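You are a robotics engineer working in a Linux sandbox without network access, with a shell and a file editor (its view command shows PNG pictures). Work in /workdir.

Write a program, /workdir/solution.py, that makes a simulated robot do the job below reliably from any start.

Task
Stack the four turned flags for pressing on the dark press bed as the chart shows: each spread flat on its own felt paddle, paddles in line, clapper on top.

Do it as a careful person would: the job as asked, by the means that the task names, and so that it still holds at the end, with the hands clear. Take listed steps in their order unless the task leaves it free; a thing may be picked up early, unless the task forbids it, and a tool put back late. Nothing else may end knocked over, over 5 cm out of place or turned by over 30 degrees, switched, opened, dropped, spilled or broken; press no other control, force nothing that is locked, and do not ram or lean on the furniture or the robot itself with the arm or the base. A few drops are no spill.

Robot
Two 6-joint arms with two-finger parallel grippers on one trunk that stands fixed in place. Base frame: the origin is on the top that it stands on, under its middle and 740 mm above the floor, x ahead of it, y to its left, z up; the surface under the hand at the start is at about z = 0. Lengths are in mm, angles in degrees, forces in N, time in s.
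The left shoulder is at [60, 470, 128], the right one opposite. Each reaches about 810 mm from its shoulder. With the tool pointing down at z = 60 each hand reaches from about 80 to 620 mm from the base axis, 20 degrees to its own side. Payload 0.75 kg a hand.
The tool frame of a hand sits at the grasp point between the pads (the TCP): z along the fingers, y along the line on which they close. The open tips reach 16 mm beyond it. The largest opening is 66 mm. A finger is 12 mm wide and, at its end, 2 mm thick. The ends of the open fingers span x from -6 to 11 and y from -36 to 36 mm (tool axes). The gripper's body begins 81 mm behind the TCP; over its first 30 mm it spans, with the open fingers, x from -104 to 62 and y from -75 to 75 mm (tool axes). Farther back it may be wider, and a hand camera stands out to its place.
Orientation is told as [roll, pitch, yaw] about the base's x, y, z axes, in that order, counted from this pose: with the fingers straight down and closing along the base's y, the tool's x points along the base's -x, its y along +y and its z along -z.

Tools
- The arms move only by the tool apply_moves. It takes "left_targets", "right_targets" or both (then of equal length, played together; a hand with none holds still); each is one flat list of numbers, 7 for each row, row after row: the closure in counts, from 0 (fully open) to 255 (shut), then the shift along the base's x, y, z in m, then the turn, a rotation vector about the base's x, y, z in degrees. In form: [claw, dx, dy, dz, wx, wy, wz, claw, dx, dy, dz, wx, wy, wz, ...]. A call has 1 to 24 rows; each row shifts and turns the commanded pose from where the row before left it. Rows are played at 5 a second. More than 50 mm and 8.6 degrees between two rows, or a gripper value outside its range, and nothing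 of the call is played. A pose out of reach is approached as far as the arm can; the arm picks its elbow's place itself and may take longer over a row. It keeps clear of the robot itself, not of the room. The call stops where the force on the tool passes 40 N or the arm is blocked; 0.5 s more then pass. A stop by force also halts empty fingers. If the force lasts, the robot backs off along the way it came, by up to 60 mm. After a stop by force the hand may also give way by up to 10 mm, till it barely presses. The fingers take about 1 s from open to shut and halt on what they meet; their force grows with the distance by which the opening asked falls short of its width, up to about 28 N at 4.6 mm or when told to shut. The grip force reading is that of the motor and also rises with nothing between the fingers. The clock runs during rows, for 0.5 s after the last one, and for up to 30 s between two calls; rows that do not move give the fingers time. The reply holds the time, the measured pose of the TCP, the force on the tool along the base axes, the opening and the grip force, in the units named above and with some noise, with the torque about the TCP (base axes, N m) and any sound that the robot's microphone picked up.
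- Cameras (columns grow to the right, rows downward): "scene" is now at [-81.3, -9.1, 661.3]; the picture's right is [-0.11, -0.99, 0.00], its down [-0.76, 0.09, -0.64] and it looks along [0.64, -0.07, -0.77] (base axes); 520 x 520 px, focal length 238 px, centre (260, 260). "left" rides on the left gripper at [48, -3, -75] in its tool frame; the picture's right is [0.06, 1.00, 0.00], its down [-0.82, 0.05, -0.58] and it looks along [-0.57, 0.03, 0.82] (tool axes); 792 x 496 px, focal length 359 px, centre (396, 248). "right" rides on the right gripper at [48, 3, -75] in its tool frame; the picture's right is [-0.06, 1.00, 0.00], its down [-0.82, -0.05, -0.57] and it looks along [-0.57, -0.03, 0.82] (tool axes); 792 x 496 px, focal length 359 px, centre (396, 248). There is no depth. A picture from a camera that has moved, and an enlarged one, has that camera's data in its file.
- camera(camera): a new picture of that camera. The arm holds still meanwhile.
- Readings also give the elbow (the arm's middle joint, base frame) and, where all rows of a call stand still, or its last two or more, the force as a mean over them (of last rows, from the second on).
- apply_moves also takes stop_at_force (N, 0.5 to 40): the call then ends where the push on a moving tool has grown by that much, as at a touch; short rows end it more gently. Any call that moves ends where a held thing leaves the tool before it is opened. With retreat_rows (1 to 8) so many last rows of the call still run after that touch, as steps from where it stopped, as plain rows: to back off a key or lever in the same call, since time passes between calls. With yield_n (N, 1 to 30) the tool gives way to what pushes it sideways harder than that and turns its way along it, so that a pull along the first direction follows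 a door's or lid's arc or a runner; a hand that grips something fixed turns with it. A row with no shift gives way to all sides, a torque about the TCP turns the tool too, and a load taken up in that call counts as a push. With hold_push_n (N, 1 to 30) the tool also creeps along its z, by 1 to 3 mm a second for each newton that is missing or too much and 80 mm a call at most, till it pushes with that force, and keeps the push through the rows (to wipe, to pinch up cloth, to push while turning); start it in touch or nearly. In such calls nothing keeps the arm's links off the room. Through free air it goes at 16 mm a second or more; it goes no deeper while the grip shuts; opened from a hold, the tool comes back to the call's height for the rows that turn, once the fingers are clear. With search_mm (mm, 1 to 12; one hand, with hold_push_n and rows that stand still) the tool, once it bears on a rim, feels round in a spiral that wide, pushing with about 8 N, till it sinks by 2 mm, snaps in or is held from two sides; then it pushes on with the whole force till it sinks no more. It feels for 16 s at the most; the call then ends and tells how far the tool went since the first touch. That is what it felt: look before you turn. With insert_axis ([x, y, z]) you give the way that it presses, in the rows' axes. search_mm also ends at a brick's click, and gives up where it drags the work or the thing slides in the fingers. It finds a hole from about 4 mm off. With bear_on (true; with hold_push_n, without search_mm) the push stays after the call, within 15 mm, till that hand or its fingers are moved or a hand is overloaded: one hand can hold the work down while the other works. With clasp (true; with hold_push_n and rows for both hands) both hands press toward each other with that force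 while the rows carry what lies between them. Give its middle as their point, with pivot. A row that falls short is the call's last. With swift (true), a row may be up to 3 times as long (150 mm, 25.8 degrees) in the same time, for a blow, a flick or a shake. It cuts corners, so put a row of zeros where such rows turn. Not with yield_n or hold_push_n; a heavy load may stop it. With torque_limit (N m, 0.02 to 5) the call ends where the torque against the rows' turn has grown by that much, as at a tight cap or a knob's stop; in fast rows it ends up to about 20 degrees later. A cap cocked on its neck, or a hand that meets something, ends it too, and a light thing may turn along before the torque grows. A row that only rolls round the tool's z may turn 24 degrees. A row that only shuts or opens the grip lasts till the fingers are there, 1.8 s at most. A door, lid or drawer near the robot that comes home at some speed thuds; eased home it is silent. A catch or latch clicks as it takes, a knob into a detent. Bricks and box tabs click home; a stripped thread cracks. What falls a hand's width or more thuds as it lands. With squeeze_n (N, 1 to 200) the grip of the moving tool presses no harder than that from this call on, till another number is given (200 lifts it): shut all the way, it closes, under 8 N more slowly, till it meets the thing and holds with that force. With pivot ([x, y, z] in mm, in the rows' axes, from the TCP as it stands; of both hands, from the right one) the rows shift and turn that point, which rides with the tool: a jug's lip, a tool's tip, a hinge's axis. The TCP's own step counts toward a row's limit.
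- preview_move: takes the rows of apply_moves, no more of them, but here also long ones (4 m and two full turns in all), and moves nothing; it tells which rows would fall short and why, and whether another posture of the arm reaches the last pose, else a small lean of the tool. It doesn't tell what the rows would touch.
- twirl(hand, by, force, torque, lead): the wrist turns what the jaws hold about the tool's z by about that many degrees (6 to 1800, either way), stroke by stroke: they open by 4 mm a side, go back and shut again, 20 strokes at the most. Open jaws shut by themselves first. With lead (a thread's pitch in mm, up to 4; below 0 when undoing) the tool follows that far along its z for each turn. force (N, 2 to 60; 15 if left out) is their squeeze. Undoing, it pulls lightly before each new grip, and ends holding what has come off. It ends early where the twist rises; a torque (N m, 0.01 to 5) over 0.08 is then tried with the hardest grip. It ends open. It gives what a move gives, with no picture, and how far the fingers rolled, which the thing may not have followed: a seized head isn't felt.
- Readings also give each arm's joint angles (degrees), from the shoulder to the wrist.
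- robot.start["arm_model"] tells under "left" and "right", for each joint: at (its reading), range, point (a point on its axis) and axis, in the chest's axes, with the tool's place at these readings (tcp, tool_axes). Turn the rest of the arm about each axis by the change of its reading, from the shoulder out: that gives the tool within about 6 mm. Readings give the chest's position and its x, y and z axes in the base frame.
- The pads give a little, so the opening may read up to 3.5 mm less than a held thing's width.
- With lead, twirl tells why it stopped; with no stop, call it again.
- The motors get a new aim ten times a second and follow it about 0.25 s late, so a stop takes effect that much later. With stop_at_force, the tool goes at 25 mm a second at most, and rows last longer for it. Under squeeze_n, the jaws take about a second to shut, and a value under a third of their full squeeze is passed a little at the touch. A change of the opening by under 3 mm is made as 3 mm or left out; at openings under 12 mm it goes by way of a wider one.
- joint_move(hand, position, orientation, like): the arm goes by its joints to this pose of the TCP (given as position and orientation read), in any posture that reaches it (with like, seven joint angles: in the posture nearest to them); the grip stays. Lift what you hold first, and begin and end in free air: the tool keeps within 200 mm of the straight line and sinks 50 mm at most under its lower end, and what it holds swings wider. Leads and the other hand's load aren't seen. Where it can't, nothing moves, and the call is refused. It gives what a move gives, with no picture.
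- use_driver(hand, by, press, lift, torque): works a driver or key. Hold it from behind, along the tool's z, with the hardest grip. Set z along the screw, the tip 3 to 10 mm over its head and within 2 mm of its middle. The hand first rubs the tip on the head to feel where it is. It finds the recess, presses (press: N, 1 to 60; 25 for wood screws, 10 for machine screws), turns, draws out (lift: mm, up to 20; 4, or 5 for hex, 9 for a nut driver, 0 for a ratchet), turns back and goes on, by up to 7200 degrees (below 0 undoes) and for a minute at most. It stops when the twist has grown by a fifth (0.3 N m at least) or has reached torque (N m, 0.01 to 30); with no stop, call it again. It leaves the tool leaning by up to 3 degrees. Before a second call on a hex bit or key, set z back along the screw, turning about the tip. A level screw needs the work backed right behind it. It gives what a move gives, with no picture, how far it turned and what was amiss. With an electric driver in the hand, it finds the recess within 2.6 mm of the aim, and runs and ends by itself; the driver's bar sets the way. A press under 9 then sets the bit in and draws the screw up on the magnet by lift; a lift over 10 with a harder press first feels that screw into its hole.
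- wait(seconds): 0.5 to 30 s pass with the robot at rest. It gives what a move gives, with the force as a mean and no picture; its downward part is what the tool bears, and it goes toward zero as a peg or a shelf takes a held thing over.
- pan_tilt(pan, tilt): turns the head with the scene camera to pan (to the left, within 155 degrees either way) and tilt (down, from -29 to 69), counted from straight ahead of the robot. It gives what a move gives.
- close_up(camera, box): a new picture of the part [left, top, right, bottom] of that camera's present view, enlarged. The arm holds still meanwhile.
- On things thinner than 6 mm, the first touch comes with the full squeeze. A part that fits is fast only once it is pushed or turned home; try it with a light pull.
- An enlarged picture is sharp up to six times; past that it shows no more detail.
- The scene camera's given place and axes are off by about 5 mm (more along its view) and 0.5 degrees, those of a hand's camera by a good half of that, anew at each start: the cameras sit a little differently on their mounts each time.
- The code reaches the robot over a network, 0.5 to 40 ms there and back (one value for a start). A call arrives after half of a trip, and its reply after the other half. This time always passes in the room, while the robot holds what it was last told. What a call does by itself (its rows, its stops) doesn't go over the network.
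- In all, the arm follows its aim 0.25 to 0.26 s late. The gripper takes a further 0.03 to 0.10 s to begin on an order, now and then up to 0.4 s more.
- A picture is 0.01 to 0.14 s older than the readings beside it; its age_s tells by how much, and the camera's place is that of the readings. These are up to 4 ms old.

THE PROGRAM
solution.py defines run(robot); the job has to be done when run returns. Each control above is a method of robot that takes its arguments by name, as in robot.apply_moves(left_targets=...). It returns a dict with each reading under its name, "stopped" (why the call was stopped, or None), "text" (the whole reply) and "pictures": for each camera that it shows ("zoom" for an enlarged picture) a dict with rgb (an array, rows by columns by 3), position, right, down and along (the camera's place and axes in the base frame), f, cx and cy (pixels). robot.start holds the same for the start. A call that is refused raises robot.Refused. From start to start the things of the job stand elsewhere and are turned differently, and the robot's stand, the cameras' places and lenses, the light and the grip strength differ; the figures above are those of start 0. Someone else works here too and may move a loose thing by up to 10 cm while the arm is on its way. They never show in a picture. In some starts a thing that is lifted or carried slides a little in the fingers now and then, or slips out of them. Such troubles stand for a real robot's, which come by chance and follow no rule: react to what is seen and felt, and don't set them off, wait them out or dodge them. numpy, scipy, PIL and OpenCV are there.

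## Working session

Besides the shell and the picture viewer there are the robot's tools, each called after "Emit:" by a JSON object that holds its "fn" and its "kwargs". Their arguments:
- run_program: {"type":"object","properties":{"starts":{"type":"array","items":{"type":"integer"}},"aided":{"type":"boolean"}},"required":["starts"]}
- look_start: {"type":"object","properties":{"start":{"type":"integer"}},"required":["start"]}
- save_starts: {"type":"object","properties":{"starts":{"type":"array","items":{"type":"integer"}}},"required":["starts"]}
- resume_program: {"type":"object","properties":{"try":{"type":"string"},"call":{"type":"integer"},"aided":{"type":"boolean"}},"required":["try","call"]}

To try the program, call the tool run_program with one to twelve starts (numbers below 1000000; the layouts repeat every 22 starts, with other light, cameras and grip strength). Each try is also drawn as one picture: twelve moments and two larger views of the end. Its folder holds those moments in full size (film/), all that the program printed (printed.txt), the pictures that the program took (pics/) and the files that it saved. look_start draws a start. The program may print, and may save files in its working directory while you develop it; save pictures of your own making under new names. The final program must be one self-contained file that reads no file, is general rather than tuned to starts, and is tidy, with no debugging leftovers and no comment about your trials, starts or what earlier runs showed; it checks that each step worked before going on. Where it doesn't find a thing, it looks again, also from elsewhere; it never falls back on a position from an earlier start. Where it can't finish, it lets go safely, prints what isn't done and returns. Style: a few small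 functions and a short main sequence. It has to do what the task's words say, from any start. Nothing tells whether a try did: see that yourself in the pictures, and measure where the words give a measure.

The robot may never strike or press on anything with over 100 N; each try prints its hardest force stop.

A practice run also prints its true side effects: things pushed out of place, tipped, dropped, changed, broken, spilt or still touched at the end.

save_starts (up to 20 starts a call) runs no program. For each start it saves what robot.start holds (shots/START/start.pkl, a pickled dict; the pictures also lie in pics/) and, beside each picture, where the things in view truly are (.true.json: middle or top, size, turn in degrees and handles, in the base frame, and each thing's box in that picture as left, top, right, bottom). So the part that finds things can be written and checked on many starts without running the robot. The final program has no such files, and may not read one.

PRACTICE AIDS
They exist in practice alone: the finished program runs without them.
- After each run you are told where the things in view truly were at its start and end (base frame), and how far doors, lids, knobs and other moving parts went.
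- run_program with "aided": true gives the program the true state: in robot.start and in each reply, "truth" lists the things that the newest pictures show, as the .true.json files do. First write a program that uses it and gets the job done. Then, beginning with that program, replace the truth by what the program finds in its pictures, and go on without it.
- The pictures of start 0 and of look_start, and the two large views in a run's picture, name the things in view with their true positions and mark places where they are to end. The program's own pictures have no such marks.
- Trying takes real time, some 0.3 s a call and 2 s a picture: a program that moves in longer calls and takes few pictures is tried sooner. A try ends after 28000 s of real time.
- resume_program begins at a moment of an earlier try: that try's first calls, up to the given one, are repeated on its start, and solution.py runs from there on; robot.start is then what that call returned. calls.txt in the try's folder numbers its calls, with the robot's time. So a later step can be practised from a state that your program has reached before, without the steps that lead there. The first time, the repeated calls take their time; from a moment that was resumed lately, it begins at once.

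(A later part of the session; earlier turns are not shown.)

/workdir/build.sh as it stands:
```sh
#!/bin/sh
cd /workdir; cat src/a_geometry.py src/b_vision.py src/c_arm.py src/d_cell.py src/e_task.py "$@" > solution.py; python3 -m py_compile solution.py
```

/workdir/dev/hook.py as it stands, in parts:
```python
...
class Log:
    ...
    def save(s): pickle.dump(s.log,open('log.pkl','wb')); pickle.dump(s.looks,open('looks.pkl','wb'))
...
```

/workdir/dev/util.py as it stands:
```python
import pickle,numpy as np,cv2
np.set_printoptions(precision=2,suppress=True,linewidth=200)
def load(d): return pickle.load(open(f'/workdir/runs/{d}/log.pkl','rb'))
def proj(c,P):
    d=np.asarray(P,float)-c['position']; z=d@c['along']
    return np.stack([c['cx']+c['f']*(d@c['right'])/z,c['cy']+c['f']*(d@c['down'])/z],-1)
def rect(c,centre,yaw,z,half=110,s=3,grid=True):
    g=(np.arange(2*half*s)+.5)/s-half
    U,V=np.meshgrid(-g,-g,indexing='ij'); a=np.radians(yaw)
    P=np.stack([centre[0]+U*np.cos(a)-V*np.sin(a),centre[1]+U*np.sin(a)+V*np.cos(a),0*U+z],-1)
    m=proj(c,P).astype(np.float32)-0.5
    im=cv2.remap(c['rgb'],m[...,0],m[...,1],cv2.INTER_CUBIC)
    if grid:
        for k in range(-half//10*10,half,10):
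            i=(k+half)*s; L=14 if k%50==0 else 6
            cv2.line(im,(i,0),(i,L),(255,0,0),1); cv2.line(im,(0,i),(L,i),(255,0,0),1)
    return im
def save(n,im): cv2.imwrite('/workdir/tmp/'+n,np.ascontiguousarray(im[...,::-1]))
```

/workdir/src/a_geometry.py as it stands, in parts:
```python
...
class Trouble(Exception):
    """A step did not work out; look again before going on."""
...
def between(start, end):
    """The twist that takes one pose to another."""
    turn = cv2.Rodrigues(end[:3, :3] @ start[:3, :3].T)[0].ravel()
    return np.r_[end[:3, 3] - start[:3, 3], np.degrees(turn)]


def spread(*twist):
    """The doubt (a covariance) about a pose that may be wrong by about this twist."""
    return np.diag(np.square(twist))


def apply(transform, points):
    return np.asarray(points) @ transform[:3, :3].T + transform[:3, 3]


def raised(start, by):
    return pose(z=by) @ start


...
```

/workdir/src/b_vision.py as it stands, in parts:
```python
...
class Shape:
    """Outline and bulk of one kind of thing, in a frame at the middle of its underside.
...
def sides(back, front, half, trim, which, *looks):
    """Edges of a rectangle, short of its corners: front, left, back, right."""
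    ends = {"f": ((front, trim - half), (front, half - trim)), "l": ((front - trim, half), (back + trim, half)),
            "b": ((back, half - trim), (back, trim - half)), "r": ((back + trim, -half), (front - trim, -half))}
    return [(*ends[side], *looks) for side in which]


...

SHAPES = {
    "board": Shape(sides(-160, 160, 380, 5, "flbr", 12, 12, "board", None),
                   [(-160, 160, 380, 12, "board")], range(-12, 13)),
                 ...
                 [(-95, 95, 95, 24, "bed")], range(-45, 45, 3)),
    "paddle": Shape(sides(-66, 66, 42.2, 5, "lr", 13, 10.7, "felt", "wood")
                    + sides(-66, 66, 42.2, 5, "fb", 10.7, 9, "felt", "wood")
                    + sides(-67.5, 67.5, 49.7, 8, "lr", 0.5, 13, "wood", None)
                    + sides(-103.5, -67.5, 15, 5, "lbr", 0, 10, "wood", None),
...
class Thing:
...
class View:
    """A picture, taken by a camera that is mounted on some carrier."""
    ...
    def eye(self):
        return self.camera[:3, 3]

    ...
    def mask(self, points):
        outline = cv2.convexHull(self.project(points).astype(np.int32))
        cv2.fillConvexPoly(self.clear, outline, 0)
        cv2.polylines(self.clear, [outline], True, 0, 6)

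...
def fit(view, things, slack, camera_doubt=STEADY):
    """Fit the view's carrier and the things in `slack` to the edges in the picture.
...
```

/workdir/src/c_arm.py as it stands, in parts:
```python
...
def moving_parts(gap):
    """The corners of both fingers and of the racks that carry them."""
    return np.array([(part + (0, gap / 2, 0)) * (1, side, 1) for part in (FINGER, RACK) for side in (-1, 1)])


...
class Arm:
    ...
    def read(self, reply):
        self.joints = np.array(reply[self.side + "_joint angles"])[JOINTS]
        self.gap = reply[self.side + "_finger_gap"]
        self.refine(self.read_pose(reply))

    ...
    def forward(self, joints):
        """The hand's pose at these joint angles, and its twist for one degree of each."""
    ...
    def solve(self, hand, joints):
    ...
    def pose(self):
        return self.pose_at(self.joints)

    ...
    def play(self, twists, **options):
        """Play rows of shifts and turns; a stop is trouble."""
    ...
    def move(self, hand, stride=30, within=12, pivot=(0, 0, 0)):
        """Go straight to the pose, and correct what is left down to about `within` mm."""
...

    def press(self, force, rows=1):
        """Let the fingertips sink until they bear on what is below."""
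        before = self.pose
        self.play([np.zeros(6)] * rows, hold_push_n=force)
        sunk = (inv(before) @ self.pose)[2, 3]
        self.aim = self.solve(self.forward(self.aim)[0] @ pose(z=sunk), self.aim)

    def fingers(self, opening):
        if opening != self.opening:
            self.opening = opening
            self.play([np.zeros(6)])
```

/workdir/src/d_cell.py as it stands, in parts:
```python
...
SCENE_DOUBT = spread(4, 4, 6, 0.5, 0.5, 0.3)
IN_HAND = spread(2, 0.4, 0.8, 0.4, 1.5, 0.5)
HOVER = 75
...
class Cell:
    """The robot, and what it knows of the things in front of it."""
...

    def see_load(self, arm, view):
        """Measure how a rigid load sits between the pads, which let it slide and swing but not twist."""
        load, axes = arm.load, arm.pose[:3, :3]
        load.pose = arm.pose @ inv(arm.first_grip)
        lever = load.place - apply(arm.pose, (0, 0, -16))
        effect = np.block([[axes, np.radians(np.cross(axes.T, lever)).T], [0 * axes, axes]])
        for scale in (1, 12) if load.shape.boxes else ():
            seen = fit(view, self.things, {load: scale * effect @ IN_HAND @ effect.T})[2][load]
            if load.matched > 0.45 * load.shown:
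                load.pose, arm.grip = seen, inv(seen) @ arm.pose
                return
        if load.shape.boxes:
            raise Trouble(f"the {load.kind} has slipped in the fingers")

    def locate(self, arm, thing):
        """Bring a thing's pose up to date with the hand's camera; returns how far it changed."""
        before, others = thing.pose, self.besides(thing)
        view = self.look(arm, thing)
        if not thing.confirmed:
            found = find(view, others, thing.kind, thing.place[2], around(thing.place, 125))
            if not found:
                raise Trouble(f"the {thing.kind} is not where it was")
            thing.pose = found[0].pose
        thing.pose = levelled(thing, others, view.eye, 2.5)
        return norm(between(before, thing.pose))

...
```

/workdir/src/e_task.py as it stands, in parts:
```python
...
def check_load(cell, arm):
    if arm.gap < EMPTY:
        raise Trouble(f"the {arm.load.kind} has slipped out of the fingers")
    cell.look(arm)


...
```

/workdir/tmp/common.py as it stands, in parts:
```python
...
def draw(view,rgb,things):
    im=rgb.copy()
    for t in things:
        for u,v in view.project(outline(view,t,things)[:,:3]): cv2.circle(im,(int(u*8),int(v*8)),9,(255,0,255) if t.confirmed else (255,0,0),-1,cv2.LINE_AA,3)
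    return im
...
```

```bash
cd /workdir; cat src/e_task.py; cat dev/hook.py dev/e6.py
```

```text
# ---------------------------------------------------------------- choosing how to take things

HOLDS = {"paddle": (-82, 3, 30), "clapper": (0, 36, 26)}   # the fingertips' x and z on it, its width there
PINCH = 22                                                 # the opening that gathers a fold of a flag
EMPTY = 0.8                                                # shut fingers read less than this
PINCHES = [pose(8, yaw=turn) @ TIPS for turn in (90, -90)]
COMFORT = (5, 5, 26, 5, 5, 4)                              # how far plans stay from the joints' limits
POSTS = ((60, 470, 60), (60, -470, 60), (0, 10, 40))       # the robot's own columns: x, y, radius
MOST_PUSH = 42                                             # the bed has to stay within 50 of its place


def in_room(cell, points):
    """Whether the points stay off the wall, the chart and the robot's own columns."""
    x, y, z = apply(inv(cell.board.pose), points).T
    return (y.max() < 530 and (x - z / 5).max() < 185
            and all(norm(points[:, :2] - post[:2], axis=1).min() > post[2] for post in POSTS))


def hand_points(gap):
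    parts = moving_parts(gap)
    blends = [share * parts[:, None] + (1 - share) * parts[:, :, None] for share in (0.2, 0.4)]
    return np.vstack([np.reshape(blends, (-1, 3)), BODY])


def has_room(cell, thing, hand, gap):
    """Whether the hand, at work on a thing, touches nothing else."""
    points = apply(hand, hand_points(gap))
    return in_room(cell, points) and (points[:, 2] > ground(cell.besides(thing), points, margin=4)[0] - 3).all()


def fits(cell, thing, where, margin):
    """Whether the thing, put there, would keep a margin to the others."""
    there = Thing(thing.kind, where)
    return all(np.min(one.distance(other.rim), initial=99) > margin
               for neighbour in cell.besides(thing)[1:] for one, other in ((there, neighbour), (neighbour, there)))


def effort(cell, arm, thing, start, grip, goal):
    """How awkward it is for an arm to take a thing by this grip from start to goal; inf if it can't."""
    gap = HOLDS[thing.kind][2] + 24 if thing.kind in HOLDS else PINCH
    hands = [raised(where @ grip, height) for where in (start, goal) for height in (0, HOVER)]
    joints = [arm.joints_for(hand, COMFORT) for hand in hands]
    if any(one is None for one in joints) or not all(has_room(cell, thing, hand, gap) for hand in hands[::2]):
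        return np.inf
    if max(arm.elbow(one)[1] for one in joints) > ELBOW_ROOM - 6:
        return np.inf
    path = arm.line(joints[1], hands[3], pivot=inv(grip)[:3, 3])
    points = np.vstack([BODY, apply(inv(grip), thing.shape.rim)])
    if path is None or not all(in_room(cell, apply(arm.pose_at(one), points)) for one in path):
        return np.inf
    return len(path) + tilt(grip) - grip[0, 0]


def best_way(cell, arm, thing, start, goals):
    """The easiest grip and goal for an arm, or None."""
    x, z, _ = HOLDS[thing.kind]
    for lean in (0, 12, 24, 35):
        tips = pose(x - lean / 5 * (thing.kind == "paddle"), 0, z + lean / 15)
        ways = [(tips @ pose(yaw=turn, pitch=pitch) @ TIPS, goal)
                for turn, pitch, goal in product((0, 180), {lean, -lean}, goals)]
        efforts = [effort(cell, arm, thing, start, *way) for way in ways]
        if min(efforts) < np.inf:
            return ways[np.argmin(efforts)]
    return None


def plan_move(cell, thing, goals):
    """Arm, grip and goal: straight onto the stack, or else to a free place that the right arm reaches."""
    if way := best_way(cell, cell.right, thing, thing.pose, goals):
        return cell.right, *way
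    spots = product(range(200, 400, 20), range(-100, 101, 20), (0, 90, -90, 180))
    for x, y, yaw in sorted(spots, key=lambda spot: np.hypot(spot[0] - 60, 470 + abs(spot[1])) + abs(spot[2]) / 3):
        spot = pose(x, y, 12, yaw) @ pose(-HOLDS[thing.kind][0])
        if cell.board.distance(spot[:3, 3])[0] < -50 and fits(cell, thing, spot, 15):
            for arm in (cell.left, cell.right):
                way = best_way(cell, arm, thing, thing.pose, [spot])
                if way and best_way(cell, cell.right, thing, spot, goals):
                    return arm, *way
    raise Trouble(f"no hand can take the {thing.kind}")


# ---------------------------------------------------------------- handling

def take_hold(arm, thing, grip, least_gap, most_gap):
    if not least_gap < arm.gap < most_gap:
        raise Trouble(f"the fingers didn't get hold of the {thing.kind}")
    held = inv(thing.pose) @ arm.pose
    if thing.kind in HOLDS:    # the pads have drawn it in line
        held = frame(held[:3, 3] * (1, 0, 1), grip[:3, :3])
    arm.load, arm.origin, arm.grip, arm.first_grip = thing, thing.pose, held, held


def check_load(cell, arm):
    if arm.gap < EMPTY:
        raise Trouble(f"the {arm.load.kind} has slipped out of the fingers")
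    cell.look(arm)


def carry(cell, arm, goal, clearance):
    """Take the load over a goal, no higher than it has to be."""
    start = arm.pose @ inv(arm.grip)
    height = max(cell.height_along(start, goal, 110, arm.load), start[2, 3]) + clearance
    arm.move(raised(arm.pose, height - start[2, 3]), 15)
    check_load(cell, arm)
    arm.move(raised(goal, height - goal[2, 3]) @ arm.grip, 20, pivot=inv(arm.grip)[:3, 3])


def let_go(arm):
    """Open the fingers a little, rise, and open them fully."""
    arm.fingers(HOLDS[arm.load.kind][2] + 20 if arm.load and arm.load.kind in HOLDS else max(PINCH, arm.opening))
    arm.load = None
    arm.move(raised(arm.pose, 60), 15)
    arm.fingers(WIDEST)


def move_rigid(cell, arm, thing, grip, goal):
    """Pick up a paddle or the clapper and set it down at a goal, given as a function."""
    width = HOLDS[thing.kind][2]
    if not cell.approach(arm, thing, grip):
        return
    arm.fingers(width + 24)
    arm.move(thing.pose @ grip, 10, within=2)
    arm.fingers(0)
    take_hold(arm, thing, grip, width - 5, width + 5)
    carry(cell, arm, goal(), 20)
    for height in (10, 0.5):
        check_load(cell, arm)
        arm.move(raised(goal(), height) @ arm.grip, 8, within=1.5)
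    thing.pose = goal()
    let_go(arm)
    cell.locate(arm, thing)


def move_flag(cell, arm, flag, grip, goal):
    """Pinch up a fold of a flag, and lay the flag down with its tip trailing."""
    if not cell.approach(arm, flag, grip):
        return
    arm.fingers(PINCH)
    arm.move(raised(flag.pose @ grip, 7), 10, within=1)
    arm.press(5, 5)
    arm.opening = 0
    arm.press(5, 6)
    take_hold(arm, flag, grip, EMPTY, 9)
    carry(cell, arm, goal() @ pose(-55), 65)
    check_load(cell, arm)
    arm.move(goal() @ pose(-8, z=8) @ arm.grip, 8, within=3)
    check_load(cell, arm)
    arm.move(raised(goal(), 1) @ arm.grip, 5, within=1)
    arm.press(3, 4)
    flag.pose = goal()
    let_go(arm)
    cell.locate(arm, flag)


def slide_flag(cell, arm, flag, grip, goal):
    """Slide a flag to a goal under the shut fingertips."""
    if not cell.approach(arm, flag, grip):
        return
    arm.fingers(0)
    arm.move(raised(flag.pose @ grip, 3), 10, within=2)
    arm.press(3, 4)
    arm.follow(goal @ inv(flag.pose) @ arm.pose, 6, hold_push_n=3)
    flag.pose = goal
    let_go(arm)
    cell.locate(arm, flag)


def free_flag(cell, flag):
    """Slide a flag that can't be pinched where it lies to the nearest place where it can."""
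    arm, points = cell.right, flag.shape.rim[::3] * 0.7
    points = points[np.argsort(-cell.bed.distance(apply(flag.pose, points))[0])]
    grips = [pose(*point, turn) @ TIPS for point in points[:3] for turn in range(0, 360, 30)]
    flags = [other.rim for other in cell.loose if other is not flag]
    for distance, angle in product(range(20, 101, 10), range(0, 360, 15)):
        goal = pose(*apply(pose(yaw=angle), (distance, 0, 0))) @ flag.pose
        rim = apply(goal, flag.shape.rim)
        apart = all(norm(rim[:, None] - other, axis=2).min() > 8 for other in flags)
        if apart and np.ptp(ground(cell.things, rim, margin=12)[0]) < 1 and has_room(cell, flag, goal @ PINCHES[0], PINCH + 20):
            for grip in grips:
                if effort(cell, arm, flag, flag.pose, grip, goal) < np.inf:
                    return slide_flag(cell, arm, flag, grip, goal)
    raise Trouble(f"the {flag.kind} flag can't be got at")


def shift_bed(cell):
    """Push the bed a little farther onto the board if it might tip, or if it lies over flags."""
    arm, bed = cell.right, cell.bed
    free = [flag for flag in cell.loose if flag.kind in PRINTS and has_room(cell, flag, flag.pose @ PINCHES[0], PINCH)]
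    if len(free) == 4 and cell.board.distance(bed.place)[0] < -30:
        return
    inward = cell.board.place - bed.place
    turn = max(range(0, 360, 90), key=lambda yaw: (bed.pose @ pose(yaw=yaw))[:3, 0] @ inward)
    push = 0
    while push + cell.bed_pushed < MOST_PUSH and fits(cell, bed, bed.pose @ pose(yaw=turn) @ pose(push + 2), 2):
        push += 2
    if push < 10:
        return
    if not cell.approach(arm, bed, pose(yaw=turn) @ pose(-120, z=8) @ TIPS):
        raise Trouble("the bed has moved")
    start = bed.pose
    side = pose(*bed.place[:2], 20, heading(bed.pose) + turn) @ pose(-95 - 8) @ TIPS
    arm.move(side @ pose(-15), 10, within=2)
    cell.bed_pushed += push
    arm.move(side @ pose(push), 6, within=4)
    arm.move(side @ pose(push - 15), 10)
    let_go(arm)
    cell.survey()
    if norm(bed.place - start[:3, 3]) < push / 2:
        cell.bed_pushed -= push / 2
        raise Trouble("the bed didn't give way")


# ---------------------------------------------------------------- the job

TRIES = 14
LAYERS = [kind for flag in CHART_ORDER for kind in ("paddle", flag)] + ["clapper"]


def seat(cell, kind, turn=0):
    """Where the next layer belongs: flags in the middle of the felt, the rest in line with what is below."""
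    offset = pose(9, z=24) if cell.top is cell.bed else pose(16.7, z=10.7) if kind in PRINTS else pose(z=13)
    return cell.top.pose @ offset @ pose(yaw=turn)


def seated(cell, thing):
    """Whether the thing lies flat and in line on the stack."""
    turns = (0, 180) if thing.kind == "clapper" else (0,)
    errors = [between(np.eye(4), inv(seat(cell, thing.kind, turn)) @ thing.pose) for turn in turns]
    allowed = (8, 3, 4, 3, 3, 4) if thing.kind in PRINTS else (4, 3, 3, 2.5, 2.5, 2.5)
    return any((abs(error) < allowed).all() for error in errors)


def add_layer(cell, kind):
    """Bring the next thing onto the stack, until a look shows that it sits there."""
    thing = cell.nearest(kind, seat(cell, kind)[:3, 3])
    for _ in range(6):
        if seated(cell, thing):
            cell.loose.remove(thing)
            cell.stack.append(thing)
            return
        if kind in PRINTS:
            efforts = [effort(cell, cell.right, thing, thing.pose, grip, seat(cell, kind)) for grip in PINCHES]
            if min(efforts) == np.inf:
                free_flag(cell, thing)
            else:
                move_flag(cell, cell.right, thing, PINCHES[np.argmin(efforts)], lambda: seat(cell, kind))
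        else:
            goals = [seat(cell, kind, turn) for turn in ((0, 180) if kind == "clapper" else (0,))]
            arm, grip, goal = plan_move(cell, thing, goals)
            below = cell.top if any(goal is one for one in goals) else cell.board
            offset = inv(below.pose) @ goal
            move_rigid(cell, arm, thing, grip, lambda: below.pose @ offset)
    raise Trouble(f"the {kind} doesn't come to sit on the stack")


def make_safe(cell, arm):
    """Put back what the hand still holds, and lift the hand clear."""
    try:
        if arm.load and arm.gap > EMPTY:
            height = cell.height_along(arm.pose, arm.origin, 150, arm.load) + 25
            for where in (arm.pose @ inv(arm.grip), arm.origin):
                arm.move(raised(where, height - where[2, 3]) @ arm.grip, 20, pivot=inv(arm.grip)[:3, 3])
            arm.move(raised(arm.origin, 1) @ arm.grip, 8, within=3)
    except Trouble as trouble:
        print("While putting back:", trouble)
    if arm.pose[2, 3] < 220:
        let_go(arm)


def run(robot):
    cell = Cell(robot)
    for _ in range(TRIES):
        try:
            for arm in (cell.left, cell.right):
                make_safe(cell, arm)
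            cell.survey()
            if len(cell.stack) == len(LAYERS):
                print("The stack is complete.")
                return
            if not cell.stack:
                shift_bed(cell)
            for kind in LAYERS[len(cell.stack):]:
                add_layer(cell, kind)
        except (Trouble, robot.Refused) as trouble:
            print("Looking again:", trouble)
    print("Not stacked:", ", ".join(LAYERS[len(cell.stack):]))


import pickle
np.set_printoptions(precision=1,suppress=True,linewidth=200)
SYM=dict(bed=90,clapper=180,board=180)
def true_things(r):
    T=[]
    for t in r.get('truth',[]):
        c=np.array(t['centre'],float); nm=t['name']
        if 'paddle' in nm: o=Thing('paddle',pose(c[0],c[1],c[2]-7,t['yaw']+90)@pose(18))
        elif 'bed' in nm: o=Thing('bed',pose(c[0],c[1],c[2]-12,t['yaw']))
        elif 'board' in nm: o=Thing('board',pose(c[0],c[1],0,t['yaw']+90))
        elif 'clapper' in nm: o=Thing('clapper',pose(c[0],c[1],c[2]-28,t['yaw']+90))
        elif 'flag' in nm:
            C=np.array(t['own_corners'][:3]); m=C.mean(0); d=m-C[2]; o=Thing(nm.split()[1],pose(m[0],m[1],m[2]-1,np.degrees(np.arctan2(d[1],d[0]))))
        else: continue
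        o.raw=t; T.append(o)
    return T
class Log:
    def __init__(s,robot): s.r=robot; s.start=robot.start; s.Refused=robot.Refused; s.log=[('start',{},robot.start)]; s.last=robot.start; s.f=open('dev.txt','w'); s.T=true_things(robot.start); s.looks=[]
    def __getattr__(s,n):
        def f(**k):
            r=getattr(s.r,n)(**k); s.log.append((n,k,r)); s.last=r if 'time_s' in r else s.last
            if r.get('pictures'): s.T=true_things(r)
            if r.get('stopped') or r.get('sound'): s.say('!!',r.get('stopped'),r.get('sound'))
            return r
        return f
    def say(s,*a): print(len(s.log)-1,'t%.0f'%s.last['time_s'],*a,file=s.f,flush=True)
    def save(s): pickle.dump(s.log,open('log.pkl','wb')); pickle.dump(s.looks,open('looks.pkl','wb'))
def brief(p): return '(%.0f %.0f %.0f|%.0f t%.1f)'%(*p[:3,3],heading(p),tilt(p))
def versus(rb,t):
    O=[o for o in rb.T if o.kind==t.kind]
    if not O: return ''
    o=min(O,key=lambda o:norm(o.place-t.place)); e=t.place-o.place
    return 'err[%.0f %.0f %.0f|%.0f] T%s %s'%(*e,wrapped(heading(t.pose)-heading(o.pose),SYM.get(t.kind,360)),o.raw.get('tilt',''),o.raw.get('lies_open',''))
def wrap(owner,name,after=None,before=None):
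    old=owner[name] if isinstance(owner,dict) else getattr(owner,name)
    def new(*a,**k):
        c=before(*a,**k) if before else None
        try: r=old(*a,**k)
        except Trouble as e: LOG.say('  xx',name,e); raise
        if after: after(c,r,*a,**k)
        return r
    owner.__setitem__(name,new) if isinstance(owner,dict) else setattr(owner,name,new)
def keep(c,arm,view,target):
    LOG.looks.append(dict(call=len(LOG.log)-1,side=arm.side,carrier=view.carrier,mount=view.mount,gap=arm.gap,target=c.things.index(target) if target in c.things else None,things=[(t.kind,t.pose,t.matched,t.shown) for t in c.things]))
def looked(p,v,c,arm,target=None):
    target=target or arm.load; keep(c,arm,v,target); O=c.besides(target)
    LOG.say('  look',arm.side[0],between(p,arm.pose),'%d/%d'%(sum(t.matched for t in O),sum(t.shown for t in O)),*([target.kind,'%d/%d'%(target.matched,target.shown),brief(target.pose),versus(LOG,target)] if target else []))
wrap(Cell,'look',looked,lambda c,arm,target=None:arm.pose)
wrap(Cell,'survey',lambda p,r,c:LOG.say('survey stack',len(c.stack),*[t.kind[:3]+brief(t.pose) for t in c.things]))
wrap(Arm,'move',lambda n,r,a,h,*x,**k:LOG.say('    move',a.side[0],brief(h),'n%d'%(len(LOG.log)-n),between(a.pose,h),'F',np.array(LOG.last[a.side+'_contact_force']).round()),lambda *a,**k:len(LOG.log))
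wrap(Arm,'press',lambda n,r,a,*x,**k:LOG.say('    press',brief(a.pose),'gap',a.gap,'F',LOG.last[a.side+'_contact_force']))
G=globals()
for nm in ('move_rigid','move_flag','slide_flag'):
    wrap(G,nm,None,lambda c,arm,t,g,goal,nm=nm:LOG.say(nm,arm.side,t.kind,brief(t.pose),'grip',brief(g),'to',brief(goal() if callable(goal) else goal)))
wrap(G,'take_hold',lambda p,r,arm,*a:LOG.say('  hold gap',arm.gap))
wrap(G,'check_load',lambda p,r,c,arm:LOG.say('  grip change',between(p,arm.grip),'gap',arm.gap),lambda c,arm:arm.grip)
wrap(G,'add_layer',lambda p,r,c,kind:LOG.say('DONE',kind,len(c.stack)))
wrap(G,'seated',lambda p,r,c,t:LOG.say('  seated',r,between(np.eye(4),inv(seat(c,t.kind))@t.pose)) if norm(t.place-c.top.place)<80 else 0)
TRIES=3
_run=run
def run(robot):
    global LOG
    LOG=Log(robot)
    try: _run(LOG)
    except BaseException:
        import traceback; LOG.say(traceback.format_exc()); print('CRASH')
    finally: LOG.save()
def flagtruth(arm,name,ref):
    LOG.camera(camera='right'); o=[t for t in LOG.T if t.kind==name][0]; P=[t for t in LOG.T if t.kind=='paddle']; P=min(P,key=lambda t:norm(t.place-o.place))
    return o,'%s %s'%(apply(inv(P.pose),o.raw['own_corners'][:3]).round().tolist(),o.raw['lies_open'])
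def _run(robot):
    cell=Cell(robot); cell.survey(); L=cell.left; arm=cell.right
    add_layer(cell,'paddle')
    flag=cell.nearest('deer',np.zeros(3))
    for off,way,op in [(8,[(-45,65),(0,22)],22),(8,[(0,65)],22),(8,[(-40,65),(8,20)],22),(15,[(-45,72),(0,20)],22),(15,[(0,72)],26),(15,[(-45,72),(6,18)],26),(2,[(-35,60),(6,25)],26)]:
        grip=pose(off,yaw=90)@TIPS
        cell.travel(arm,raised(flag.pose@grip,40)); arm.fingers(66); cell.look(arm,flag)
        arm.fingers(PINCH); arm.move(raised(flag.pose@grip,7),10,within=1); arm.press(5,4); arm.opening=0; arm.press(5,5)
        LOG.say('RES gap',arm.gap)
        if arm.gap<EMPTY: let_go(arm); continue
        take_hold(arm,flag,grip,EMPTY,9); goal=seat(cell,'deer')
        carry(cell,arm,goal@pose(way[0][0]),way[0][1]); check_load(cell,arm)
        for x,z in way[1:]: arm.move(goal@pose(x,0,z)@arm.grip,8,within=3)
        arm.move(raised(goal,2)@arm.grip,5,within=2); arm.press(3,3)
        LOG.say('RES down',flagtruth(arm,'deer',0)[1])
        arm.opening=op; flag.pose=goal; arm.play([np.zeros(6)]); let_go(arm)
        o,s=flagtruth(arm,'deer',0); LOG.say('RES',off,way,op,s)
        C=np.array(o.raw['own_corners'][:3]); flag.pose=pose(*(o.place[:2]+cell.bed.place[:2]-[t for t in LOG.T if t.kind=='bed'][0].place[:2]),goal[2,3],heading(o.pose))
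```

```bash
cd /workdir; cat tmp/show.py tmp/common.py; python tmp/show.py 017_start9 2 0.9 18 20 40 42
```

```text
# usage: show.py run cols scale call...
exec(open('/workdir/tmp/common.py').read())
import pickle
run_,cols,sc=sys.argv[1],int(sys.argv[2]),float(sys.argv[3]); L=load(run_); K={k['call']:k for k in pickle.load(open(f'/workdir/runs/{run_}/looks.pkl','rb'))}; ims=[]
for c in sys.argv[4:]:
    raw=c.endswith('r'); c=int(c.strip('r')); P=list(L[c][2]['pictures'].values())[0]; im=P['rgb'].copy()
    if c in K and not raw:
        k=K[c]; v=View(P,k['carrier'],k['mount'])
        for f in moving_parts(k['gap']): v.mask(apply(k['carrier'],f))
        T=[Thing(a,b) for a,b,_,_ in k['things']]
        for t,(_,_,m,s) in zip(T,k['things']): t.matched,t.shown=m,s
        im=draw(v,im,T); cv2.drawContours(im,cv2.findContours(np.uint8(v.clear),cv2.RETR_LIST,cv2.CHAIN_APPROX_SIMPLE)[0],-1,(0,255,0),1)
    im=cv2.resize(im,(int(792*sc),int(496*sc)),interpolation=cv2.INTER_AREA); cv2.putText(im,str(c),(5,20),0,.7,(255,255,0),2); ims.append(im)
ims+=[ims[0]*0]*(-len(ims)%cols)
save('a.png',np.vstack([np.hstack(ims[i:i+cols]) for i in range(0,len(ims),cols)]))
import sys,time,glob; sys.path.insert(0,'/workdir/dev')
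from util import load,save
for f in ('a_geometry','b_vision','c_arm'): exec(open(f'/workdir/src/{f}.py').read())
np.set_printoptions(precision=1,suppress=True,linewidth=200)
def truth(L,upto=None):
    T={}
    for n,k,r in L[:upto]:
        for t in r.get('truth',[]):
            c=np.array(t['centre'],float); nm=t['name']
            if 'paddle' in nm: T[nm,round(c[1]/10)]=Thing('paddle',pose(c[0],c[1],c[2]-7,t['yaw']+90)@pose(18))
            elif 'bed' in nm: T[nm]=Thing('bed',pose(c[0],c[1],c[2]-12,t['yaw']))
            elif 'board' in nm: T[nm]=Thing('board',pose(c[0],c[1],0,t['yaw']+90))
            elif 'clapper' in nm: T[nm]=Thing('clapper',pose(c[0],c[1],c[2]-28,t['yaw']+90))
            elif 'flag' in nm:
                C=np.array(t['own_corners'][:3]); m=C.mean(0); d=m-C[2]; T[nm]=Thing(nm.split()[1],pose(m[0],m[1],0,np.degrees(np.arctan2(d[1],d[0]))))
    return list(T.values())
def mosaic(L):
    Z=[r['pictures']['zoom'] for n,k,r in L if n=='close_up'][:3]
    return dict(Z[0],rgb=np.hstack([z['rgb'] for z in Z]))
def draw(view,rgb,things):
    im=rgb.copy()
    for t in things:
        for u,v in view.project(outline(view,t,things)[:,:3]): cv2.circle(im,(int(u*8),int(v*8)),9,(255,0,255) if t.confirmed else (255,0,0),-1,cv2.LINE_AA,3)
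    return im
SYM=dict(bed=90,clapper=180,board=180)
def cmp(t,T):
    o=min([o for o in T if o.kind==t.kind],key=lambda o:norm(o.place-t.place)); return np.r_[t.place-o.place,wrapped(heading(t.pose)-heading(o.pose),SYM.get(t.kind,360)),tilt(t.pose)]
RUNS=['012_start0']+['013_start%d'%i for i in (1,4,9,12,14,16,19)]
exec(open('/workdir/src/d_cell.py').read()); exec(open('/workdir/src/e_task.py').read())
class Fake:
    def __init__(s,L): s.L=L; s.start=L[0][2]; s.z=[r for n,k,r in L if n=='close_up']
    def pan_tilt(s,**k): pass
    def camera(s,camera): return [r for n,k,r in s.L if n=='camera'][0] if camera=='scene' else s.pic
    def close_up(s,**k): return s.z.pop(0)
Cell.park=lambda s,a:None
```

View /workdir/tmp/a.png

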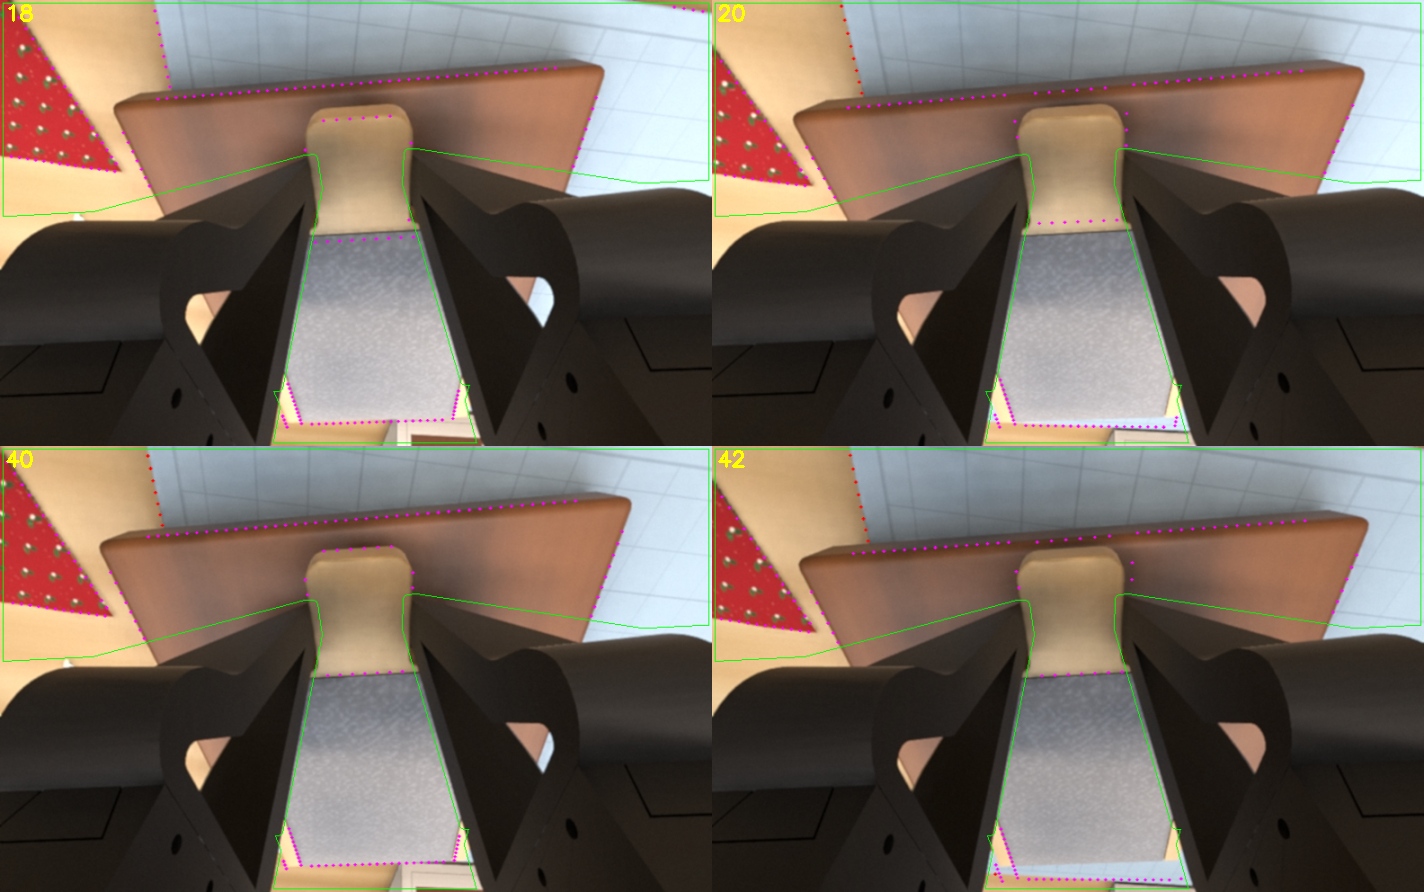

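```bash
cd /workdir; python - <<'E'
import re
p='src/b_vision.py'; s=open(p).read()
s=s.replace('''SHAPES = {
''','''FELT_EDGES = sides(-66, 66, 42.2, 5, "lr", 13, 10.7, "felt", "wood") + sides(-66, 66, 42.2, 5, "bf", 10.7, 9, "felt", "wood")
SHAPES = {
''')
s=s.replace('''    "paddle": Shape(sides(-66, 66, 42.2, 5, "lr", 13, 10.7, "felt", "wood")
                    + sides(-66, 66, 42.2, 5, "fb", 10.7, 9, "felt", "wood")
                    + sides(-67.5''','''    "felt": Shape(FELT_EDGES[:3], [], []),
    "paddle": Shape(FELT_EDGES + sides(-67.5''')
open(p,'w').write(s)
p='src/d_cell.py'; s=open(p).read()
a=s.index('    def see_load'); b=s.index('    def locate')
s=s[:a]+'''    def see_load(self, arm, view):
        """Measure by its felt how a paddle sits between the pads, which let it slide and swing but not twist."""
        load, axes = arm.load, arm.pose[:3, :3]
        load.pose = arm.pose @ inv(arm.grip)
        if load.kind != "paddle":
            return
        felt = Thing("felt", arm.pose @ inv(arm.first_grip))
        lever = felt.place - apply(arm.pose, (0, 0, -16))
        effect = np.block([[axes, np.radians(np.cross(axes.T, lever)).T], [0 * axes, axes]])
        for scale in (1, 12):
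            seen = fit(view, [felt], {felt: scale * effect @ IN_HAND @ effect.T})[2][felt]
            load.matched, load.shown = felt.matched, felt.shown
            if felt.confirmed:
                load.pose, arm.grip = seen, inv(seen) @ arm.pose
                return
        raise Trouble("the paddle has slipped in the fingers")

'''+s[b:]
s=s.replace("IN_HAND = spread(2, 0.4, 0.8, 0.4, 1.5, 0.5)","IN_HAND = spread(1, 0.4, 0.8, 0.3, 2, 0.4)")
open(p,'w').write(s)
E
cat > tmp/inhand.py <<'E'
exec(open('/workdir/tmp/common.py').read())
import pickle
ims=[]
for run_ in sys.argv[1:]:
    L=load(run_); K=pickle.load(open(f'/workdir/runs/{run_}/looks.pkl','rb')); first=None
    for k in K:
        if not 25<k['gap']<34 or k['target'] is None or k['things'][k['target']][0]!='paddle': first=None; continue
        P=list(L[k['call']][2]['pictures'].values())[0]; v=View(P,k['carrier'],k['mount'])
        for f in moving_parts(k['gap']): v.mask(apply(k['carrier'],f))
        if first is None: first=pose(-82,0,19)
        class A: pass
        a=A(); a.pose=k['carrier']; a.grip=a.first_grip=first; a.load=Thing('paddle',np.eye(4))
        try: Cell.see_load(None,a,v)
        except Trouble as e: print(e)
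        print(k['call'],a.load.matched,a.load.shown,between(first,a.grip))
        f=Thing('felt',a.load.pose); f.matched=20; ims.append(draw(v,P['rgb'],[f])[80:,270:530])
save('a.png',np.hstack(ims[:6]))
E
python tmp/inhand.py 017_start9 016_start9
```

```text
16 25 25 [-1.7 -0.1 -0.8 -0.   0.3 -0.2]
18 25 25 [-1.7 -0.1 -0.8 -0.   0.2 -0.2]
20 25 25 [-1.7 -0.1 -0.8 -0.   0.2 -0.2]
38 24 24 [-0.8 -0.  -0.4 -0.   0.3 -0.1]
40 24 24 [-0.8 -0.  -0.4 -0.   0.4 -0.1]
42 24 24 [-0.7 -0.  -0.4  0.   0.5 -0.1]
25 25 25 [-1.4  0.2 -0.7  0.   0.4  0.4]
27 25 25 [-1.4  0.2 -0.7  0.   0.4  0.4]
30 25 25 [-1.4  0.2 -0.7  0.   0.3  0.4]
```

View /workdir/tmp/a.png

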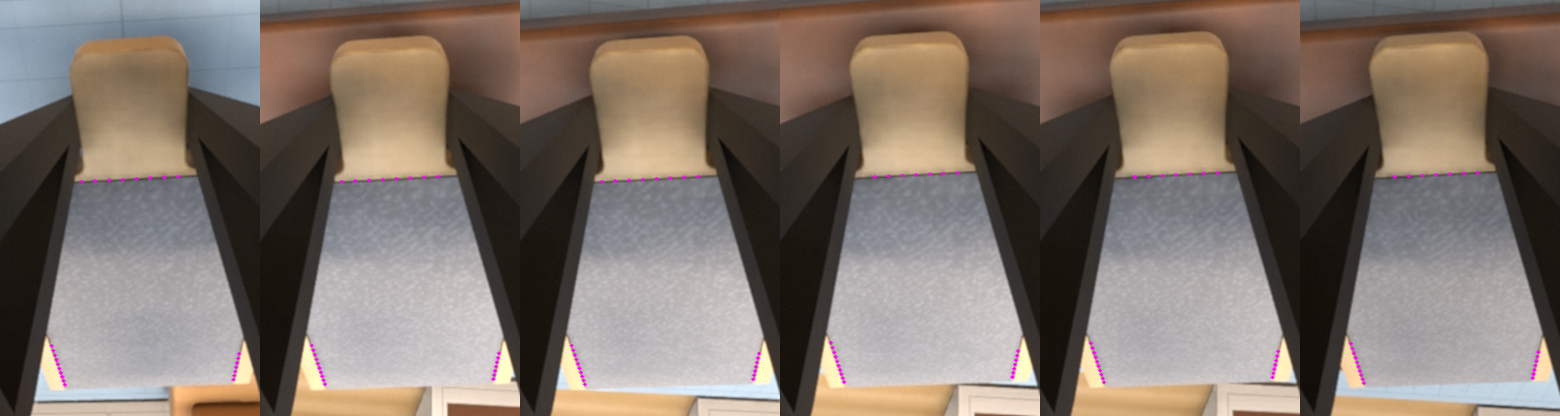

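```bash
cd /workdir; python - <<'E'
p='src/c_arm.py'; s=open(p).read()
a=s.index('    def press'); b=s.index('    def fingers')
s=s[:a]+'''    def press(self, force, rows):
        """Let the hand sink until it bears on what is below."""
        before = self.pose
        self.play([np.zeros(6)] * rows, hold_push_n=force, insert_axis=[0, 0, -1])
        self.aim = self.solve(raised(self.forward(self.aim)[0], (self.pose - before)[2, 3]), self.aim)

'''+s[b:]
open(p,'w').write(s)
p='src/e_task.py'; s=open(p).read()
s=s.replace('''    for height in (10, 0.5):
        check_load(cell, arm)
        arm.move(raised(goal(), height) @ arm.grip, 8, within=1.5)
    thing.pose''','''    for height in (12, 5):
        check_load(cell, arm)
        arm.move(raised(goal(), height) @ arm.grip, 8, within=1.5)
    arm.press(2, 4)
    thing.pose''')
open(p,'w').write(s)
E
./build.sh dev/hook.py dev/e6.py
```

```text
(no output)
```

Emit:
{"fn": "run_program", "kwargs": {"starts": [9], "aided": true}}

```text
start 9: the program ran to its end; ended at 158 s after 136 calls; force stops 0; side effects: none; picture: runs/018_start9/film.png
truly, at the start (base frame, mm): felt paddle middle [288.0, -34.0, 19.0], turned -90.0 degrees; felt paddle middle [287.0, 96.0, 19.0], turned -90.0 degrees; felt paddle middle [286.0, 226.0, 19.0], turned -90.0 degrees; felt paddle middle [277.0, 405.0, 19.0], turned -150.0 degrees; turned deer flag middle [394.0, -505.0, 1.0], its own corners [[420.0, -543.0, 1.0], [420.0, -467.0, 1.0], [320.0, -505.0, 1.0], [320.0, -505.0, 1.0]], 100% lying open; turned holly flag middle [267.0, -396.0, 1.0], its own corners [[291.0, -435.0, 1.0], [294.0, -360.0, 1.0], [193.0, -393.0, 0.0], [193.0, -393.0, 0.0]], 100% lying open; turned star flag middle [395.0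, -394.0, 1.0], its own corners [[422.0, -432.0, 1.0], [420.0, -356.0, 1.0], [322.0, -394.0, 0.0], [322.0, -394.0, 0.0]], 100% lying open; turned forest flag middle [259.0, -521.0, 1.0], its own corners [[272.0, -565.0, 1.0], [295.0, -493.0, 1.0], [189.0, -500.0, 0.0], [189.0, -500.0, 0.0]], 100% lying open; wooden clapper middle [452.0, 32.0, 40.0], turned 0.0 degrees; dark press bed middle [321.0, -222.0, 24.0], turned 11.0 degrees
truly, at the end (base frame, mm): felt paddle middle [313.0, -224.0, 43.0], turned -79.0 degrees; felt paddle middle [287.0, 96.0, 19.0], turned -90.0 degrees; felt paddle middle [286.0, 226.0, 19.0], turned -90.0 degrees; felt paddle middle [277.0, 405.0, 19.0], turned -150.0 degrees; turned deer flag middle [350.0, -215.0, 52.0], its own corners [[380.0, -236.0, 66.0], [372.0, -186.0, 69.0], [279.0, -225.0, 48.0], [279.0, -225.0, 48.0]], 100% lying open; turned holly flag middle [267.0, -396.0, 1.0], its own corners [[291.0, -435.0, 1.0], [294.0, -360.0, 1.0], [193.0, -393.0, 0.0], [193.0, -393.0, 0.0]], 100% lying open; turned star flag middle [395.0, -394.0, 1.0], its own corners [[422.0, -432.0, 1.0], [420.0, -356.0, 1.0], [322.0, -394.0, 0.0], [322.0, -394.0, 0.0]], 100% lying open; turned forest flag middle [259.0, -521.0, 1.0], its own corners [[272.0, -565.0, 1.0], [295.0, -493.0, 1.0], [189.0, -500.0, 0.0], [189.0, -500.0, 0.0]], 100% lying open; wooden clapper middle [452.0, 32.0, 40.0], turned 0.0 degrees; dark press bed middle [321.0, -222.0, 24.0], turned 11.0 degrees; blue project board middle [347.0, 61.0, 6.0], turned -90.0 degrees; pressing chart middle [625.0, 50.0, 133.0], turned -90.0 degrees
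```

```bash
cd /workdir; sed -n 12,62p runs/018_start9/dev.txt | cut -c1-170; grep -E "RES|xx|!!" runs/018_start9/dev.txt | cut -c1-200
```

```text
17 t21   look r [-0.  -0.1 -0.3 -0.1  0.1 -0. ] 125/125 paddle 24/24 (311 -37 53|-0 t0.7) err[4 -2 1|-1] T1 
17 t21   grip change [-0.4 -0.1 -0.2 -0.  -0.1 -0.3] gap 29.1
18 t24     move r (250 -237 80|10 t0.1) n1 [-1.  -0.  -3.3 -0.2  0.  -0. ] F [ 4.  7. -0.]
19 t24   look r [-3.9 -0.1  0.2  0.   0.   0.2] 102/103 paddle 24/24 (332 -222 66|11 t0.2) err[5 -1 1|-0] T0 
19 t24   grip change [-0.  0. -0.  0.  0.  0.] gap 29.1
21 t26     move r (252 -237 66|11 t0.1) n2 [-0.6  0.1 -0.4 -0.   0.2  0.2] F [-4. -6. -0.]
22 t26   look r [-0.4 -0.   0.  -0.   0.1 -0. ] 98/98 paddle 24/24 (333 -222 49|11 t0.2) err[2 -1 1|-0] T0 
22 t26   grip change [-0.  0.  0. -0. -0.  0.] gap 29.1
24 t27     move r (252 -237 59|11 t0.1) n2 [ 0.   0.3 -0.9 -0.2  0.   0.2] F [-1.  1.  2.]
25 t28     press (252 -237 56|10 t0.0) gap 29.1 F [1.3, 0.5, 4.0]
27 t31     move r (252 -238 116|10 t0.1) n1 [-1.  -0.3  0.3  0.1  0.  -0.1] F [-0.  2. -5.]
29 t32   look r [-0.3  0.3  0.5 -0.1 -0.1 -0.1] 250/252 paddle 146/171 (334 -222 36|11 t0.3) err[3 -1 -0|-0] T0 
29 t32   seated True [ 1.2 -0.4  0.   0.   0.   0. ]
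29 t32 DONE paddle 1
30 t36     move r (394 -506 94|90 t0.0) n1 [ 1.9 -0.2  0.7  0.3  0.5  0.3] F [-7.  2. -1.]
31 t37     move r (394 -506 56|90 t0.0) n1 [-1.7 -0.  -3.1  0.1 -0.  -0.1] F [2. 1. 3.]
32 t37   look r [-0.1 -4.5 -1.8 -0.2 -0.1  0. ] 203/205 deer 63/63 (387 -506 -0|-0 t0.0) err[0 -1 -0|-0] T 1.0
37 t42     move r (395 -506 23|90 t0.0) n4 [ 1.4  1.5 -0.3  0.4 -0.   0.1] F [ 7. -1. -2.]
38 t43     press (395 -508 21|90 t1.1) gap 21.8 F [4.8, 0.4, 1.3]
39 t45     press (398 -508 20|90 t2.2) gap 0.0 F [2.4, -0.2, 13.7]
39 t45 RES gap 0.0
42 t48     move r (399 -509 80|90 t2.4) n2 [ 0.2 -0.2  5.2 -0.   0.5  0.1] F [ 0.  1. -6.]
44 t50     move r (395 -506 56|90 t0.0) n1 [-2.3  0.9 -1.6  0.1  0.4 -0.1] F [ 1. -1.  4.]
45 t50   look r [-1.1 -1.1 -0.1  0.  -0.  -0. ] 200/203 deer 63/63 (380 -507 -0|-1 t0.0) err[1 -1 -0|-0] T 1.0
50 t55     move r (388 -507 23|89 t0.0) n4 [ 0.9 -0.2  2.1  0.1 -0.3 -0.1] F [ 7. -0. -3.]
51 t57     press (389 -507 20|90 t0.9) gap 21.3 F [2.6, -0.2, 4.9]
52 t64     press (390 -507 20|90 t1.6) gap 0.0 F [3.1, -0.9, 10.5]
52 t64 RES gap 0.0
54 t66     move r (391 -507 80|90 t2.1) n1 [-2.3 -0.9 10.5 -0.3  0.7  0.1] F [ 0.  0. -6.]
56 t68     move r (388 -507 56|89 t0.0) n1 [ 3.7 -0.3  0.8 -0.1 -0.4 -0. ] F [ 2. -0.  2.]
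57 t68   look r [-1.3 -0.8  0.3  0.   0.  -0.1] 211/215 deer 65/66 (382 -507 -0|-2 t0.0) err[1 -1 -0|-1] T 1.0
62 t73     move r (390 -508 23|88 t0.0) n4 [-0.5  0.8 -0.1  0.1 -0.   0. ] F [-1. -0. -5.]
63 t74     press (395 -509 23|88 t1.1) gap 21.8 F [1.0, -0.7, 1.0]
64 t76     press (399 -509 21|88 t2.3) gap 0.0 F [1.0, -0.1, 9.5]
64 t76 RES gap 0.0
67 t80     move r (400 -509 81|88 t2.9) n2 [-2.4 -0.1  6.7  0.2  0.7 -0.2] F [ 0.  1. -7.]
69 t82     move r (397 -508 56|88 t0.0) n1 [-0.8  0.3 -0.8  0.1  0.7  0.4] F [ 1. -0.  4.]
70 t82   look r [-1.4 -1.4 -0.   0.   0.1  0. ] 195/198 deer 60/61 (369 -507 -0|-2 t0.0) err[1 -1 -0|-0] T 1.0
75 t87     move r (384 -508 23|88 t0.0) n4 [ 0.5  1.7  0.7  0.1 -0.2  0.1] F [ 0.  0. -6.]
76 t88     press (389 -510 23|88 t1.1) gap 21.4 F [3.0, 0.1, 1.0]
77 t90     press (393 -511 21|88 t2.3) gap 0.0 F [0.1, 0.4, 9.9]
77 t90 RES gap 0.0
80 t93     move r (396 -511 82|88 t3.1) n2 [-2.  -0.1  6.7  0.1  1.  -0. ] F [ 0.  0. -6.]
82 t95     move r (384 -508 56|88 t0.0) n1 [-2.1 -1.1  0.8  0.1  1.   0.3] F [ 1. -1.  4.]
83 t95   look r [-1.5 -0.5 -0.9 -0.   0.1  0. ] 203/206 deer 63/63 (359 -511 -0|-1 t0.0) err[1 -1 -0|-0] T 1.0
88 t100     move r (374 -511 23|89 t0.0) n4 [ 0.1  1.1 -0.6 -0.1  0.   0. ] F [ 8. -1. -4.]
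89 t102     press (375 -512 22|89 t0.9) gap 22.2 F [3.0, -0.7, 3.1]
90 t104     press (378 -513 21|89 t1.7) gap 0.0 F [-1.6, -0.9, 13.9]
90 t104 RES gap 0.0
92 t106     move r (378 -512 81|89 t1.9) n1 [ 1.1 -0.7 11.1  0.1  0.   0.2] F [ 0. -1. -6.]
94 t108     move r (374 -511 56|89 t0.0) n1 [-0.9  1.3  0.9  0.1  0.8  0.4] F [0. 1. 3.]
39 t45 RES gap 0.0
52 t64 RES gap 0.0
64 t76 RES gap 0.0
77 t90 RES gap 0.0
90 t104 RES gap 0.0
102 t117 RES gap 1.6
111 t129 RES down [[53.0, -13.0, 28.0], [57.0, 22.0, 29.0], [-34.0, -10.0, 12.0]] 1.0
115 t133 RES 15 [(-45, 72), (6, 18)] 26 [[54.0, -28.0, 28.0], [59.0, 33.0, 21.0], [-40.0, 1.0, 12.0]] 1.0
124 t146 RES gap 3.8
132 t154 RES down [[44.0, -4.0, 22.0], [46.0, 5.0, 32.0], [-43.0, 2.0, 12.0]] 0.8
136 t158 RES 2 [(-35, 60), (6, 25)] 26 [[45.0, -25.0, 30.0], [47.0, 26.0, 33.0], [-52.0, 6.0, 12.0]] 1.0
```

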